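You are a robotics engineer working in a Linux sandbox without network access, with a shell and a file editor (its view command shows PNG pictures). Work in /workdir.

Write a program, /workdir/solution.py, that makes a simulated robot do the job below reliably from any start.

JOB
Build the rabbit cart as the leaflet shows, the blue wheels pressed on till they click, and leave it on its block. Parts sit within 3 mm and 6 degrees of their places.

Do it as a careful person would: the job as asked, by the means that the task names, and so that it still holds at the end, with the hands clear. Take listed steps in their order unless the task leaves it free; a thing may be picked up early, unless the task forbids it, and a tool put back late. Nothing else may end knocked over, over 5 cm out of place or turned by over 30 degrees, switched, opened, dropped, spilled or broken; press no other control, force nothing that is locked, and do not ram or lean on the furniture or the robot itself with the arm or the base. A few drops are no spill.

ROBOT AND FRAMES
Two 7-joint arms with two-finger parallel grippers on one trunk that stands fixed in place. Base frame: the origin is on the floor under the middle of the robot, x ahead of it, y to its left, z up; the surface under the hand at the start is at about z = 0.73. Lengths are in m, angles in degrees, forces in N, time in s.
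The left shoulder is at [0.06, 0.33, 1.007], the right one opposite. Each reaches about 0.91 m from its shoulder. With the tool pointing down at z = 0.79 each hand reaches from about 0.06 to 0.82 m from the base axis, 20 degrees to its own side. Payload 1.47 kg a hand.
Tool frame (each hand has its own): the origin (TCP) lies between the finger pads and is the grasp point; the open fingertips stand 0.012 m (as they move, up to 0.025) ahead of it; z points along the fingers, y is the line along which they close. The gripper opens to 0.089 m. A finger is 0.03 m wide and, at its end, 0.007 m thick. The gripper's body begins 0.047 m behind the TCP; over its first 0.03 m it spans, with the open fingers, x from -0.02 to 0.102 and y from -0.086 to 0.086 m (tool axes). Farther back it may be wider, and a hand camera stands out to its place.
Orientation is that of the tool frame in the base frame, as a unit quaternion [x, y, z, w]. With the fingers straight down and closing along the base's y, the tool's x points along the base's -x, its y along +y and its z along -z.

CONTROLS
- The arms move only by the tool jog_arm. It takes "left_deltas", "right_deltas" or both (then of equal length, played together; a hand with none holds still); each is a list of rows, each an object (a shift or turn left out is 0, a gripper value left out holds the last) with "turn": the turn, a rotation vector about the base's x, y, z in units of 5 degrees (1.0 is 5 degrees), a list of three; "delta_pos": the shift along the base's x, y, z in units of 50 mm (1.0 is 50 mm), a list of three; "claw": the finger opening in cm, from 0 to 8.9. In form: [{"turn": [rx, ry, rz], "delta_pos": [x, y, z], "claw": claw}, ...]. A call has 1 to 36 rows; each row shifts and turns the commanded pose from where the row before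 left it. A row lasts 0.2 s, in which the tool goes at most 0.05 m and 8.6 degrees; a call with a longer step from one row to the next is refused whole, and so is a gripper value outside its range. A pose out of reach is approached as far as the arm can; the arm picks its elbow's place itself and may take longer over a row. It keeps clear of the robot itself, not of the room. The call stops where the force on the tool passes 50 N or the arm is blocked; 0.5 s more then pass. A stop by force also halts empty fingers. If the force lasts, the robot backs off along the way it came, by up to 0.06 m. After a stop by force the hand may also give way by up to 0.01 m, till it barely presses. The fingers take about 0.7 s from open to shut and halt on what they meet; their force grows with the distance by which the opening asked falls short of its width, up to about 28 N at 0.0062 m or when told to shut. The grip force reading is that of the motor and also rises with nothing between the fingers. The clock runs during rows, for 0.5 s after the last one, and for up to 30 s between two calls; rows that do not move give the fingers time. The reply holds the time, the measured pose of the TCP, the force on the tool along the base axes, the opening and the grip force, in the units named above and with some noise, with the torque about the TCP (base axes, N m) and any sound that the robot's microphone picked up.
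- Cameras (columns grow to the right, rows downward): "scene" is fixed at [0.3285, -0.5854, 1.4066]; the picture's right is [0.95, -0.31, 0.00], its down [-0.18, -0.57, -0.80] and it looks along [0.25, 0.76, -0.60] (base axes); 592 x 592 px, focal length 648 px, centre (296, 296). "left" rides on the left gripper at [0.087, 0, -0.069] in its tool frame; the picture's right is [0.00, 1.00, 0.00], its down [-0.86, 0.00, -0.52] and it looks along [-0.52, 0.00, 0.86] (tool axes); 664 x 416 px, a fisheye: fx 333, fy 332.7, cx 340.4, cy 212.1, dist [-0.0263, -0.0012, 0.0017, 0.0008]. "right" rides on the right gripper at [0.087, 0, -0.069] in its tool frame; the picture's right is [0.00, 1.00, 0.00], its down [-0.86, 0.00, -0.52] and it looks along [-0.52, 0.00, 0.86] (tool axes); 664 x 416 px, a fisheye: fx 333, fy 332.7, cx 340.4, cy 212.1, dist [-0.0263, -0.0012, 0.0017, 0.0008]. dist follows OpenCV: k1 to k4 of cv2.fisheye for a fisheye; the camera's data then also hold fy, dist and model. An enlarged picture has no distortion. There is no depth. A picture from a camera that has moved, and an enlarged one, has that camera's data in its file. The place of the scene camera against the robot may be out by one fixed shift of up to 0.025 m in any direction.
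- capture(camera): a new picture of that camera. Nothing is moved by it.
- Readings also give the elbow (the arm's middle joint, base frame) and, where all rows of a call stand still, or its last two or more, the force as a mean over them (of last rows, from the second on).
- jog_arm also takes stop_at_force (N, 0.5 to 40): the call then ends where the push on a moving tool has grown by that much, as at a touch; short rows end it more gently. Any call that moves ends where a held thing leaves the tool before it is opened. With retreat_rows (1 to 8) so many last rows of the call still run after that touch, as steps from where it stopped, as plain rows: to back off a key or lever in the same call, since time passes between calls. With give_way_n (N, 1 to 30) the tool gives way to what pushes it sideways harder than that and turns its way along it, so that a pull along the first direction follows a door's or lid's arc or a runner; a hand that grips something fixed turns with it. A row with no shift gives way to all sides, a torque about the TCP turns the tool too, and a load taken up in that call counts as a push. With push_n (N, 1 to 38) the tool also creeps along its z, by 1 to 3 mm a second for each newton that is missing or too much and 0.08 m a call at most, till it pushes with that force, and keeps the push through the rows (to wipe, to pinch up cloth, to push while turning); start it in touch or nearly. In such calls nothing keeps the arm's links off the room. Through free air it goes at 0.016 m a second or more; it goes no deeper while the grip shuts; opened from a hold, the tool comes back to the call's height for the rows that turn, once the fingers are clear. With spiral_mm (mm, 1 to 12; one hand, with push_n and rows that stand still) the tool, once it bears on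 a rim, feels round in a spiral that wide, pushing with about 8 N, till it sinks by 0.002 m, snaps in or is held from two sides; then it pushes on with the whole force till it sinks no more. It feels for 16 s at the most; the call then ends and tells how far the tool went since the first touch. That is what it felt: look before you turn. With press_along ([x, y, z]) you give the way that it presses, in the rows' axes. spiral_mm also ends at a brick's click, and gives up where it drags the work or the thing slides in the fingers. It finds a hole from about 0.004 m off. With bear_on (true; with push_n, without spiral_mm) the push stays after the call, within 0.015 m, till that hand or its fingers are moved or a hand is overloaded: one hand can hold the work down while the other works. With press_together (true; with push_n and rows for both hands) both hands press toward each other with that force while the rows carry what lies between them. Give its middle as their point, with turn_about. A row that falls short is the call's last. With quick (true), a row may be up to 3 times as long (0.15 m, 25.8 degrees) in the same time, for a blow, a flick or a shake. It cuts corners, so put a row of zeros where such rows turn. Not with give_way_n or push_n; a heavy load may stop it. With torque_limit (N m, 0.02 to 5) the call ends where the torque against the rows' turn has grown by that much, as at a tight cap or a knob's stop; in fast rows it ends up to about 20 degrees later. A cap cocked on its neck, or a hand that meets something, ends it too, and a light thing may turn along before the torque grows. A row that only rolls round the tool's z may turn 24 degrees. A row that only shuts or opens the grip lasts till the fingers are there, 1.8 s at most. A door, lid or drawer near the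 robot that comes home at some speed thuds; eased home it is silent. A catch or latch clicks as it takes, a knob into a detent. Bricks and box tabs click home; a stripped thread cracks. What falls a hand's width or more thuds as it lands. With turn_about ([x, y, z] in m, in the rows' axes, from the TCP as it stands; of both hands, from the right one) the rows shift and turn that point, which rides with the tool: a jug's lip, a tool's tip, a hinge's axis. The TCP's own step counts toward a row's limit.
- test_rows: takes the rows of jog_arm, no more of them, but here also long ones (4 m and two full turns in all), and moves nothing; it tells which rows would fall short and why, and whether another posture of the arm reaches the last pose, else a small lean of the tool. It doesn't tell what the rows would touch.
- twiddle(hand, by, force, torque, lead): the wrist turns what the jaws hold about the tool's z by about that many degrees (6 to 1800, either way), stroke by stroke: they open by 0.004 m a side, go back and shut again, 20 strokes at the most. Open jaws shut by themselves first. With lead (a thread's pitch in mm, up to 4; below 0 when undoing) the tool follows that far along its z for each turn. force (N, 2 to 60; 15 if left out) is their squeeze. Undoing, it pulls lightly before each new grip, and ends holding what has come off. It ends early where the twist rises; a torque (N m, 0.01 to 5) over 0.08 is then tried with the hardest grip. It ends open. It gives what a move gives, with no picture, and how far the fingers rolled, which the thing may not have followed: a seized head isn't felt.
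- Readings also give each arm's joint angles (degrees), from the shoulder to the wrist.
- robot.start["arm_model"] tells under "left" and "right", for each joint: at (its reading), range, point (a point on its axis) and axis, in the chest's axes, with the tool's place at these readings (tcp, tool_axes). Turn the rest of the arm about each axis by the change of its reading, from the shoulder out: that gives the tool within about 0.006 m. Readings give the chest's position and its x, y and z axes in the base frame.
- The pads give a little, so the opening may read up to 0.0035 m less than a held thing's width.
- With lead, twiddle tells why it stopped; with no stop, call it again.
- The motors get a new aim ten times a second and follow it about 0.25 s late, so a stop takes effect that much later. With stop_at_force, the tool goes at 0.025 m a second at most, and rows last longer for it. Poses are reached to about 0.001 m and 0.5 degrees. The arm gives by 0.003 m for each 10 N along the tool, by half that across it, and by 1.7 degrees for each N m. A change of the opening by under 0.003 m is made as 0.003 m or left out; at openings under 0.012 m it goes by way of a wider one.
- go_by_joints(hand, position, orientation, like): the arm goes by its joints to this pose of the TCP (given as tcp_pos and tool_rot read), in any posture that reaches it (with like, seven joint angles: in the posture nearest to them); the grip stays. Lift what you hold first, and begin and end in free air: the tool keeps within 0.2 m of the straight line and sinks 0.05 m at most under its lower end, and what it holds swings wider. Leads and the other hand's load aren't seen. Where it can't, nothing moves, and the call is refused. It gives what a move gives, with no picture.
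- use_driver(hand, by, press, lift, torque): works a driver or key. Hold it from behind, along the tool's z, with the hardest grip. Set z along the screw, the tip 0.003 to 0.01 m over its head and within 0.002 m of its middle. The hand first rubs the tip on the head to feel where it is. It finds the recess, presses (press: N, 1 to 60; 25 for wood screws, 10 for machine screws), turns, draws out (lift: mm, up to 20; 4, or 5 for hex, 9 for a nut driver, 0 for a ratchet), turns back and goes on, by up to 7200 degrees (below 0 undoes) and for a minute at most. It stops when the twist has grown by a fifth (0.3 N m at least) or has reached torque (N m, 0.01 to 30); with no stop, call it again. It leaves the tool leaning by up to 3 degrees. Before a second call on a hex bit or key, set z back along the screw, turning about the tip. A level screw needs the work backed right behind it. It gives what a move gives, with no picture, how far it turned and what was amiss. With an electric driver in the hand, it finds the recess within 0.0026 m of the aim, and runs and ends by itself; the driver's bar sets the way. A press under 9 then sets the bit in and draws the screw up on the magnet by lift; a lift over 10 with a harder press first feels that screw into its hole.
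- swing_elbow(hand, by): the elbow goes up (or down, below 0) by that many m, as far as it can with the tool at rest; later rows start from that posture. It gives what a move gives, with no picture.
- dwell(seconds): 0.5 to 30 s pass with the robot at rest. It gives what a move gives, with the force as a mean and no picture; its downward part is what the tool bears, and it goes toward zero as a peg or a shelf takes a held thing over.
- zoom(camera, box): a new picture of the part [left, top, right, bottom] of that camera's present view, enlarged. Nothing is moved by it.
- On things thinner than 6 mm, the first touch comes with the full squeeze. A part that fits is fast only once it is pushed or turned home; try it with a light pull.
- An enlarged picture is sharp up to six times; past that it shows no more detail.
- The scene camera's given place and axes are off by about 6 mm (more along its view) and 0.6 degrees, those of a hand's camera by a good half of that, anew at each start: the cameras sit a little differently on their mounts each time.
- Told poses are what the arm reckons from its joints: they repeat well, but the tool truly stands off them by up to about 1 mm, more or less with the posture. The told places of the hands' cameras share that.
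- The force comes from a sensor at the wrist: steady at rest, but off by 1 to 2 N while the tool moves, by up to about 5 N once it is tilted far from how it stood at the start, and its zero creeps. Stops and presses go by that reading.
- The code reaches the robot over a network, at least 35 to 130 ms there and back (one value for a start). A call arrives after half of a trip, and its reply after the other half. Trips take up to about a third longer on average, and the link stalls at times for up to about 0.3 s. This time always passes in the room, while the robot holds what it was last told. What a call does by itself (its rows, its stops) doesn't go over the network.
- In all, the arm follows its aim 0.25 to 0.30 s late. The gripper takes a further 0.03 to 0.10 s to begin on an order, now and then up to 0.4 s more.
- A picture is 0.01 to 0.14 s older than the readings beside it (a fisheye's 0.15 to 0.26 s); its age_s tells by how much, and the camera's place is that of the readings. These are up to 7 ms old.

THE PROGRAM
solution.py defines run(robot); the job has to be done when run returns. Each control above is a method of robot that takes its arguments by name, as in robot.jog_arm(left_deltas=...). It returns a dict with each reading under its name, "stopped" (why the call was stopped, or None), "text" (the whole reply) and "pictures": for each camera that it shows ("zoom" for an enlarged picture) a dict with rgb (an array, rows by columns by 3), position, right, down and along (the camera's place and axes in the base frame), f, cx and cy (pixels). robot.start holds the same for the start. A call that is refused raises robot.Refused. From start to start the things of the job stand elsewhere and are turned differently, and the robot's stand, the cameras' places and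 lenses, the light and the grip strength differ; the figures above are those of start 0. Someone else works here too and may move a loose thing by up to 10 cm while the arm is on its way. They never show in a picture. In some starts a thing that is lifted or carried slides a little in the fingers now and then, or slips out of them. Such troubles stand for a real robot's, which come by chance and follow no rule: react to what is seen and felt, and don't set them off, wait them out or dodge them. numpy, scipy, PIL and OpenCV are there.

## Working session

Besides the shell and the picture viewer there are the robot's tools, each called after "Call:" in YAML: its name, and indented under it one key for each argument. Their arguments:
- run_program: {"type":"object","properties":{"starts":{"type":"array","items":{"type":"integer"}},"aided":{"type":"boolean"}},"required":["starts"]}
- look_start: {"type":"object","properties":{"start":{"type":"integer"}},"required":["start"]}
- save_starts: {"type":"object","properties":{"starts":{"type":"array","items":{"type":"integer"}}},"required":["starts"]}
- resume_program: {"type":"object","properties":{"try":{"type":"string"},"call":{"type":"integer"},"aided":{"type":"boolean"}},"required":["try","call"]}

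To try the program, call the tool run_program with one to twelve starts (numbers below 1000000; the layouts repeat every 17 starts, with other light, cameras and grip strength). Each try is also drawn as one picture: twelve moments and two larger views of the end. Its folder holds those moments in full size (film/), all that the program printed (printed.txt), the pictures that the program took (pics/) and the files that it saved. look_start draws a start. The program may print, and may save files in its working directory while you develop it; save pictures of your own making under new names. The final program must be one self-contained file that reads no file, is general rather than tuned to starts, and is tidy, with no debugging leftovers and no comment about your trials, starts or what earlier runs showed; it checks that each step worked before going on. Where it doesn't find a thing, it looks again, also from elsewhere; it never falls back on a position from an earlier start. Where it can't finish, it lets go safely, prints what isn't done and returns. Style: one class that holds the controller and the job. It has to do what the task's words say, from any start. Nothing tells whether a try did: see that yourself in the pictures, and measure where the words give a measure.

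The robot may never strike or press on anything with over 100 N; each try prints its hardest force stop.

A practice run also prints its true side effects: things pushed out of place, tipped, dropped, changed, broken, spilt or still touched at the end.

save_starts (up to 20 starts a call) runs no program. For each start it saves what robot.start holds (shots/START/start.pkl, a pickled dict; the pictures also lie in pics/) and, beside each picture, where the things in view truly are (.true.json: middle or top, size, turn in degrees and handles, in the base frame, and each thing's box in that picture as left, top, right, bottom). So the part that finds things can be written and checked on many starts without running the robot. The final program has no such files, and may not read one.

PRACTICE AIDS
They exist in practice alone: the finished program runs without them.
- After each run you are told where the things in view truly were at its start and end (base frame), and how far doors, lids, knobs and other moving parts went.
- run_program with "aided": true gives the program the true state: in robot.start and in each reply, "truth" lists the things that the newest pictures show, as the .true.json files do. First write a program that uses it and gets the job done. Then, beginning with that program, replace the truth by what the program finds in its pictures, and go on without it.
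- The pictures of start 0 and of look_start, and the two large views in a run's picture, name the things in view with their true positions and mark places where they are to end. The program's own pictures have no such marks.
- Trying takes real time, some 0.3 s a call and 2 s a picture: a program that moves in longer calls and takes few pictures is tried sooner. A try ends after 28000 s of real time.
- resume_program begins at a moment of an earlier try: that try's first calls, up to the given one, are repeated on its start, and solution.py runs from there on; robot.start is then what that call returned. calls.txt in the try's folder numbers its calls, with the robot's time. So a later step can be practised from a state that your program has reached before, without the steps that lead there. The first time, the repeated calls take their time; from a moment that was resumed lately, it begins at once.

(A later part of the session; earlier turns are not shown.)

Call:
run_program:
  starts: [265,276,277,278,279,280,281,282,283,284,285,286]

```text
start 265: the program ran to its end; ended at 544 s after 351 calls; force stops 0; side effects: none; picture: runs/078_start265/film.png
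truly, at the start (base frame, m): red wheel axle middle [0.41, 0.105, 0.775], turned 90.0 degrees; wooden carrot middle [0.5, -0.34, 0.787], turned -90.0 degrees; red wheel axle middle [0.41, -0.04, 0.775], turned 90.0 degrees; wooden carrot middle [0.575, -0.34, 0.787], turned -90.0 degrees; rabbit driver middle [0.411, -0.295, 0.796], turned -90.0 degrees; blue wheel middle [0.41, -0.161, 0.775], turned -64.0 degrees; blue wheel middle [0.41, -0.226, 0.775], turned -64.0 degrees; cart body middle [0.56, -0.1, 0.798], turned -90.0 degrees; cart board middle [0.515, -0.1, 0.757], turned -90.0 degrees
truly, at the end (base frame, m): red wheel axle middle [0.515, -0.099, 0.78], turned -178.0 degrees; wooden carrot middle [0.598, -0.115, 0.833], turned -80.0 degrees; red wheel axle middle [0.606, -0.099, 0.78], turned -177.0 degrees; wooden carrot middle [0.598, -0.084, 0.833], turned -100.0 degrees; rabbit driver middle [0.531, -0.1, 0.846], turned -91.0 degrees; blue wheel middle [0.606, -0.145, 0.78], turned 0.0 degrees; blue wheel middle [0.515, -0.145, 0.78], turned 179.0 degrees; cart body middle [0.56, -0.1, 0.798], turned -90.0 degrees; cart board middle [0.515, -0.1, 0.757], turned -90.0 degrees; cart leaflet middle [0.839, 0.002, 0.863], turned -80.0 degrees
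The rabbit cart is built.

start 276: the program ran to its end; ended at 495 s after 349 calls; force stops 0; side effects: none; picture: runs/078_start276/film.png
truly, at the start (base frame, m): red wheel axle middle [0.56, 0.255, 0.775], turned 90.0 degrees; wooden carrot middle [0.65, -0.19, 0.787], turned -90.0 degrees; red wheel axle middle [0.56, 0.11, 0.775], turned 90.0 degrees; wooden carrot middle [0.725, -0.19, 0.787], turned -90.0 degrees; rabbit driver middle [0.561, -0.145, 0.796], turned -90.0 degrees; blue wheel middle [0.56, -0.011, 0.775], turned -64.0 degrees; blue wheel middle [0.56, -0.076, 0.775], turned -64.0 degrees; cart body middle [0.71, 0.05, 0.798], turned -90.0 degrees; cart board middle [0.665, 0.05, 0.757], turned -90.0 degrees
truly, at the end (base frame, m): red wheel axle middle [0.665, 0.051, 0.78], turned -177.0 degrees; wooden carrot middle [0.747, 0.035, 0.833], turned -91.0 degrees; red wheel axle middle [0.755, 0.052, 0.78], turned -170.0 degrees; wooden carrot middle [0.748, 0.064, 0.833], turned -90.0 degrees; rabbit driver middle [0.68, 0.05, 0.846], turned -91.0 degrees; blue wheel middle [0.755, 0.006, 0.78], turned 0.0 degrees; blue wheel middle [0.664, 0.005, 0.78], turned 0.0 degrees; cart body middle [0.71, 0.05, 0.798], turned -90.0 degrees; cart board middle [0.665, 0.05, 0.757], turned -90.0 degrees
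The rabbit cart is built.

start 277: the program ran to its end; ended at 601 s after 374 calls; force stops 0; side effects: cart rabbit on the floor; picture: runs/078_start277/film.png
truly, at the start (base frame, m): red wheel axle middle [0.51, 0.205, 0.775], turned 90.0 degrees; wooden carrot middle [0.6, -0.24, 0.787], turned -90.0 degrees; red wheel axle middle [0.51, 0.06, 0.775], turned 90.0 degrees; wooden carrot middle [0.675, -0.24, 0.787], turned -90.0 degrees; rabbit driver middle [0.511, -0.195, 0.796], turned -90.0 degrees; blue wheel middle [0.51, -0.061, 0.775], turned -64.0 degrees; blue wheel middle [0.51, -0.126, 0.775], turned -64.0 degrees
truly, at the end (base frame, m): red wheel axle middle [0.615, 0.001, 0.78], turned -39.0 degrees; wooden carrot middle [0.6, -0.24, 0.787], turned -90.0 degrees; red wheel axle middle [0.705, 0.002, 0.78], turned -63.0 degrees; wooden carrot middle [0.675, -0.24, 0.787], turned -90.0 degrees; rabbit driver middle [0.51, -0.209, 0.002], turned 110.0 degrees; blue wheel middle [0.705, -0.044, 0.78], turned 180.0 degrees; blue wheel middle [0.615, -0.045, 0.78], turned 2.0 degrees; cart body middle [0.66, 0.0, 0.798], turned -90.0 degrees; cart board middle [0.615, 0.0, 0.757], turned -90.0 degrees
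Mishap: the rabbit slipped out of the fingers.
Mishap: no rabbit is in sight.
Mishap: no rabbit is in sight.
Mishap: no rabbit is in sight.
Mishap: no rabbit is in sight.
Not done: the rabbit, the first carrot, the second carrot.

start 278: the program ran to its end; ended at 545 s after 372 calls; force stops 0; side effects: none; picture: runs/078_start278/film.png
truly, at the start (base frame, m): red wheel axle middle [0.61, 0.205, 0.775], turned 90.0 degrees; wooden carrot middle [0.7, -0.24, 0.787], turned -90.0 degrees; red wheel axle middle [0.61, 0.06, 0.775], turned 90.0 degrees; wooden carrot middle [0.775, -0.24, 0.787], turned -90.0 degrees; rabbit driver middle [0.611, -0.195, 0.796], turned -90.0 degrees; blue wheel middle [0.61, -0.061, 0.775], turned -64.0 degrees; blue wheel middle [0.61, -0.126, 0.775], turned -64.0 degrees
truly, at the end (base frame, m): red wheel axle middle [0.715, 0.001, 0.78], turned -177.0 degrees; wooden carrot middle [0.799, -0.015, 0.833], turned 60.0 degrees; red wheel axle middle [0.806, 0.001, 0.78], turned 1.0 degrees; wooden carrot middle [0.799, 0.015, 0.833], turned -110.0 degrees; rabbit driver middle [0.732, 0.0, 0.846], turned -90.0 degrees; blue wheel middle [0.806, -0.045, 0.78], turned 1.0 degrees; blue wheel middle [0.715, -0.045, 0.78], turned 180.0 degrees; cart body middle [0.761, 0.0, 0.798], turned -90.0 degrees; cart board middle [0.715, 0.0, 0.757], turned -90.0 degrees
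Mishap: the carrot slipped out of the fingers.
The rabbit cart is built.

start 279: the program ran to its end; ended at 487 s after 346 calls; force stops 0; side effects: none; picture: runs/078_start279/film.png
truly, at the start (base frame, m): red wheel axle middle [0.51, 0.155, 0.775], turned 90.0 degrees; wooden carrot middle [0.6, -0.29, 0.787], turned -90.0 degrees; red wheel axle middle [0.51, 0.01, 0.775], turned 90.0 degrees; wooden carrot middle [0.675, -0.29, 0.787], turned -90.0 degrees; rabbit driver middle [0.511, -0.245, 0.796], turned -90.0 degrees; blue wheel middle [0.51, -0.111, 0.775], turned -64.0 degrees; blue wheel middle [0.51, -0.176, 0.775], turned -64.0 degrees; cart body middle [0.66, -0.05, 0.798], turned -90.0 degrees; cart board middle [0.615, -0.05, 0.757], turned -90.0 degrees
truly, at the end (base frame, m): red wheel axle middle [0.615, -0.047, 0.78], turned -164.0 degrees; wooden carrot middle [0.698, -0.064, 0.833], turned -80.0 degrees; red wheel axle middle [0.705, -0.048, 0.78], turned -165.0 degrees; wooden carrot middle [0.698, -0.034, 0.833], turned -90.0 degrees; rabbit driver middle [0.631, -0.049, 0.846], turned -90.0 degrees; blue wheel middle [0.705, -0.094, 0.78], turned 180.0 degrees; blue wheel middle [0.615, -0.093, 0.78], turned 0.0 degrees; cart body middle [0.66, -0.049, 0.798], turned -90.0 degrees; cart board middle [0.615, -0.05, 0.757], turned -90.0 degrees
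The rabbit cart is built.

start 280: the program ran to its end; ended at 536 s after 369 calls; force stops 0; side effects: none; picture: runs/078_start280/film.png
truly, at the start (base frame, m): red wheel axle middle [0.41, 0.155, 0.775], turned 90.0 degrees; wooden carrot middle [0.5, -0.29, 0.787], turned -90.0 degrees; red wheel axle middle [0.41, 0.01, 0.775], turned 90.0 degrees; wooden carrot middle [0.575, -0.29, 0.787], turned -90.0 degrees; rabbit driver middle [0.411, -0.245, 0.796], turned -90.0 degrees; blue wheel middle [0.41, -0.111, 0.775], turned -64.0 degrees; blue wheel middle [0.41, -0.176, 0.775], turned -64.0 degrees; cart body middle [0.56, -0.05, 0.798], turned -90.0 degrees; cart board middle [0.515, -0.05, 0.757], turned -90.0 degrees
truly, at the end (base frame, m): red wheel axle middle [0.515, -0.049, 0.78], turned -177.0 degrees; wooden carrot middle [0.598, -0.065, 0.833], turned -90.0 degrees; red wheel axle middle [0.605, -0.049, 0.78], turned -177.0 degrees; wooden carrot middle [0.598, -0.035, 0.833], turned -90.0 degrees; rabbit driver middle [0.531, -0.05, 0.846], turned -90.0 degrees; blue wheel middle [0.605, -0.095, 0.78], turned 0.0 degrees; blue wheel middle [0.515, -0.095, 0.78], turned 0.0 degrees; cart body middle [0.56, -0.05, 0.798], turned -90.0 degrees; cart board middle [0.515, -0.05, 0.757], turned -90.0 degrees
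The rabbit cart is built.

start 281: the program ran to its end; ended at 561 s after 379 calls; force stops 0; side effects: none; picture: runs/078_start281/film.png
truly, at the start (base frame, m): red wheel axle middle [0.41, 0.205, 0.775], turned 90.0 degrees; wooden carrot middle [0.5, -0.24, 0.787], turned -90.0 degrees; red wheel axle middle [0.41, 0.06, 0.775], turned 90.0 degrees; wooden carrot middle [0.575, -0.24, 0.787], turned -90.0 degrees; rabbit driver middle [0.411, -0.195, 0.796], turned -90.0 degrees; blue wheel middle [0.41, -0.061, 0.775], turned -64.0 degrees; blue wheel middle [0.41, -0.126, 0.775], turned -64.0 degrees; cart body middle [0.56, 0.0, 0.798], turned -90.0 degrees; cart board middle [0.515, 0.0, 0.757], turned -90.0 degrees
truly, at the end (base frame, m): red wheel axle middle [0.516, 0.001, 0.78], turned -179.0 degrees; wooden carrot middle [0.599, -0.015, 0.833], turned -90.0 degrees; red wheel axle middle [0.606, 0.002, 0.78], turned -172.0 degrees; wooden carrot middle [0.599, 0.014, 0.833], turned 140.0 degrees; rabbit driver middle [0.532, -0.001, 0.846], turned -90.0 degrees; blue wheel middle [0.606, -0.044, 0.78], turned 180.0 degrees; blue wheel middle [0.516, -0.045, 0.78], turned 180.0 degrees; cart body middle [0.561, 0.0, 0.798], turned -90.0 degrees; cart board middle [0.515, 0.0, 0.757], turned -90.0 degrees
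Mishap: the carrot slipped out of the fingers.
The rabbit cart is built.

start 282: the program ran to its end; ended at 489 s after 337 calls; force stops 0; side effects: none; picture: runs/078_start282/film.png
truly, at the start (base frame, m): red wheel axle middle [0.41, 0.105, 0.775], turned 90.0 degrees; wooden carrot middle [0.5, -0.34, 0.787], turned -90.0 degrees; red wheel axle middle [0.41, -0.04, 0.775], turned 90.0 degrees; wooden carrot middle [0.575, -0.34, 0.787], turned -90.0 degrees; rabbit driver middle [0.411, -0.295, 0.796], turned -90.0 degrees; blue wheel middle [0.41, -0.161, 0.775], turned -64.0 degrees; blue wheel middle [0.41, -0.226, 0.775], turned -64.0 degrees; cart body middle [0.56, -0.1, 0.798], turned -90.0 degrees; cart board middle [0.515, -0.1, 0.757], turned -90.0 degrees
truly, at the end (base frame, m): red wheel axle middle [0.516, -0.099, 0.78], turned -169.0 degrees; wooden carrot middle [0.599, -0.114, 0.833], turned -80.0 degrees; red wheel axle middle [0.605, -0.098, 0.78], turned -169.0 degrees; wooden carrot middle [0.599, -0.085, 0.833], turned -100.0 degrees; rabbit driver middle [0.532, -0.101, 0.846], turned -90.0 degrees; blue wheel middle [0.606, -0.144, 0.78], turned 1.0 degrees; blue wheel middle [0.516, -0.145, 0.78], turned 3.0 degrees; cart body middle [0.561, -0.1, 0.798], turned -89.0 degrees; cart board middle [0.515, -0.1, 0.757], turned -90.0 degrees; cart leaflet middle [0.839, 0.002, 0.863], turned -80.0 degrees
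The rabbit cart is built.

start 283: the program ran to its end; ended at 489 s after 324 calls; force stops 0; side effects: none; picture: runs/078_start283/film.png
truly, at the start (base frame, m): red wheel axle middle [0.41, 0.155, 0.775], turned 90.0 degrees; wooden carrot middle [0.5, -0.29, 0.787], turned -90.0 degrees; red wheel axle middle [0.41, 0.01, 0.775], turned 90.0 degrees; wooden carrot middle [0.575, -0.29, 0.787], turned -90.0 degrees; rabbit driver middle [0.411, -0.245, 0.796], turned -90.0 degrees; blue wheel middle [0.41, -0.111, 0.775], turned -64.0 degrees; blue wheel middle [0.41, -0.176, 0.775], turned -64.0 degrees; cart body middle [0.56, -0.05, 0.798], turned -90.0 degrees; cart board middle [0.515, -0.05, 0.757], turned -90.0 degrees
truly, at the end (base frame, m): red wheel axle middle [0.515, -0.049, 0.78], turned -170.0 degrees; wooden carrot middle [0.599, -0.065, 0.833], turned -80.0 degrees; red wheel axle middle [0.606, -0.048, 0.78], turned -174.0 degrees; wooden carrot middle [0.599, -0.035, 0.833], turned -100.0 degrees; rabbit driver middle [0.531, -0.051, 0.846], turned -89.0 degrees; blue wheel middle [0.607, -0.094, 0.78], turned 3.0 degrees; blue wheel middle [0.516, -0.095, 0.78], turned 1.0 degrees; cart body middle [0.561, -0.05, 0.798], turned -89.0 degrees; cart board middle [0.515, -0.05, 0.757], turned -90.0 degrees
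The rabbit cart is built.

start 284: the program ran to its end; ended at 480 s after 331 calls; force stops 0; side effects: none; picture: runs/078_start284/film.png
truly, at the start (base frame, m): red wheel axle middle [0.51, 0.255, 0.775], turned 90.0 degrees; wooden carrot middle [0.6, -0.19, 0.787], turned -90.0 degrees; red wheel axle middle [0.51, 0.11, 0.775], turned 90.0 degrees; wooden carrot middle [0.675, -0.19, 0.787], turned -90.0 degrees; rabbit driver middle [0.511, -0.145, 0.796], turned -90.0 degrees; blue wheel middle [0.51, -0.011, 0.775], turned -64.0 degrees; blue wheel middle [0.51, -0.076, 0.775], turned -64.0 degrees; cart body middle [0.66, 0.05, 0.798], turned -90.0 degrees; cart board middle [0.615, 0.05, 0.757], turned -90.0 degrees
truly, at the end (base frame, m): red wheel axle middle [0.614, 0.051, 0.78], turned -167.0 degrees; wooden carrot middle [0.697, 0.035, 0.833], turned -80.0 degrees; red wheel axle middle [0.704, 0.052, 0.78], turned -175.0 degrees; wooden carrot middle [0.697, 0.066, 0.833], turned -100.0 degrees; rabbit driver middle [0.63, 0.049, 0.846], turned -89.0 degrees; blue wheel middle [0.704, 0.006, 0.78], turned 180.0 degrees; blue wheel middle [0.615, 0.005, 0.78], turned 1.0 degrees; cart body middle [0.659, 0.05, 0.798], turned -89.0 degrees; cart board middle [0.615, 0.05, 0.757], turned -90.0 degrees; cart leaflet middle [0.926, 0.131, 0.863], turned -97.0 degrees
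The rabbit cart is built.

start 285: the program ran to its end; ended at 538 s after 360 calls; force stops 0; side effects: none; picture: runs/078_start285/film.png
truly, at the start (base frame, m): red wheel axle middle [0.46, 0.205, 0.775], turned 90.0 degrees; wooden carrot middle [0.55, -0.24, 0.787], turned -90.0 degrees; red wheel axle middle [0.46, 0.06, 0.775], turned 90.0 degrees; wooden carrot middle [0.625, -0.24, 0.787], turned -90.0 degrees; rabbit driver middle [0.461, -0.195, 0.796], turned -90.0 degrees; blue wheel middle [0.46, -0.061, 0.775], turned -64.0 degrees; blue wheel middle [0.46, -0.126, 0.775], turned -64.0 degrees; cart body middle [0.61, 0.0, 0.798], turned -90.0 degrees
truly, at the end (base frame, m): red wheel axle middle [0.566, 0.001, 0.78], turned 179.0 degrees; wooden carrot middle [0.648, -0.015, 0.833], turned -80.0 degrees; red wheel axle middle [0.655, 0.0, 0.78], turned 177.0 degrees; wooden carrot middle [0.648, 0.014, 0.833], turned -90.0 degrees; rabbit driver middle [0.581, 0.0, 0.846], turned -90.0 degrees; blue wheel middle [0.656, -0.046, 0.78], turned -179.0 degrees; blue wheel middle [0.565, -0.045, 0.78], turned 4.0 degrees; cart body middle [0.611, 0.0, 0.798], turned -90.0 degrees; cart board middle [0.565, 0.0, 0.757], turned -90.0 degrees
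Mishap: the rabbit slipped out of the fingers.
The rabbit cart is built.

start 286: the program ran to its end; ended at 486 s after 335 calls; force stops 0; side effects: none; picture: runs/078_start286/film.png
truly, at the start (base frame, m): red wheel axle middle [0.46, 0.155, 0.775], turned 90.0 degrees; wooden carrot middle [0.55, -0.29, 0.787], turned -90.0 degrees; red wheel axle middle [0.46, 0.01, 0.775], turned 90.0 degrees; wooden carrot middle [0.625, -0.29, 0.787], turned -90.0 degrees; rabbit driver middle [0.461, -0.245, 0.796], turned -90.0 degrees; blue wheel middle [0.46, -0.111, 0.775], turned -64.0 degrees; blue wheel middle [0.46, -0.176, 0.775], turned -64.0 degrees; cart body middle [0.61, -0.05, 0.798], turned -90.0 degrees; cart board middle [0.565, -0.05, 0.757], turned -90.0 degrees
truly, at the end (base frame, m): red wheel axle middle [0.565, -0.048, 0.78], turned -174.0 degrees; wooden carrot middle [0.648, -0.065, 0.833], turned -80.0 degrees; red wheel axle middle [0.655, -0.049, 0.78], turned 179.0 degrees; wooden carrot middle [0.648, -0.034, 0.833], turned -90.0 degrees; rabbit driver middle [0.581, -0.05, 0.846], turned -90.0 degrees; blue wheel middle [0.655, -0.095, 0.78], turned 0.0 degrees; blue wheel middle [0.566, -0.094, 0.78], turned 1.0 degrees; cart body middle [0.61, -0.05, 0.798], turned -90.0 degrees; cart board middle [0.565, -0.05, 0.757], turned -90.0 degrees
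The rabbit cart is built.
```

View /workdir/runs/078_start277/film.png

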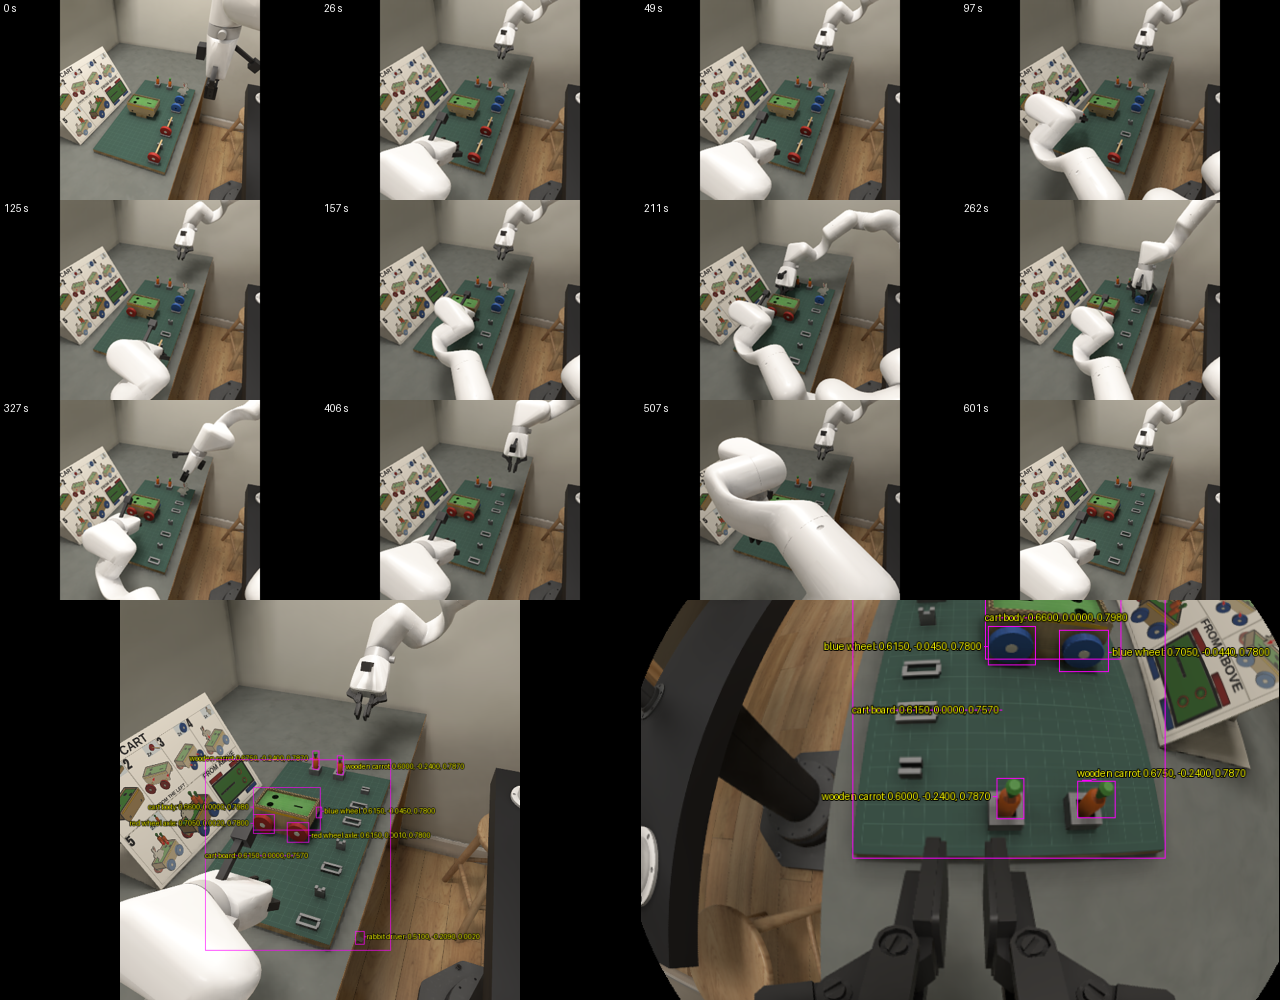

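```bash
cd /workdir; md5sum solution.py runs/078_start286/solution.py; grep -n -E "open\(|pickle|truth|imwrite|^class |^def run|print\(" solution.py; grep -n -B6 -A2 dwell runs/078_start277/calls.txt | tr '\n' ';'
```

```text
b663e43989078de2b449a50460794a4b  solution.py
b663e43989078de2b449a50460794a4b  runs/078_start286/solution.py
811:class CartBuilder:
1684:                print(f"Mishap: {trouble}.")
1691:def run(robot):
1696:        print(f"Stopped: {trouble}.")
1698:    print("Not done: " + ", ".join(missing) + "." if missing else "The rabbit cart is built.")
233-233 329.6 s zoom;234-234 331.1 s jog_arm;235-235 334.1 s jog_arm;236-236 335.9 s jog_arm;237-237 337.7 s jog_arm;238-238 339.4 s jog_arm;239:239 341.0 s dwell;240-240 343.6 s jog_arm;241-241 344.5 s go_by_joints;
```

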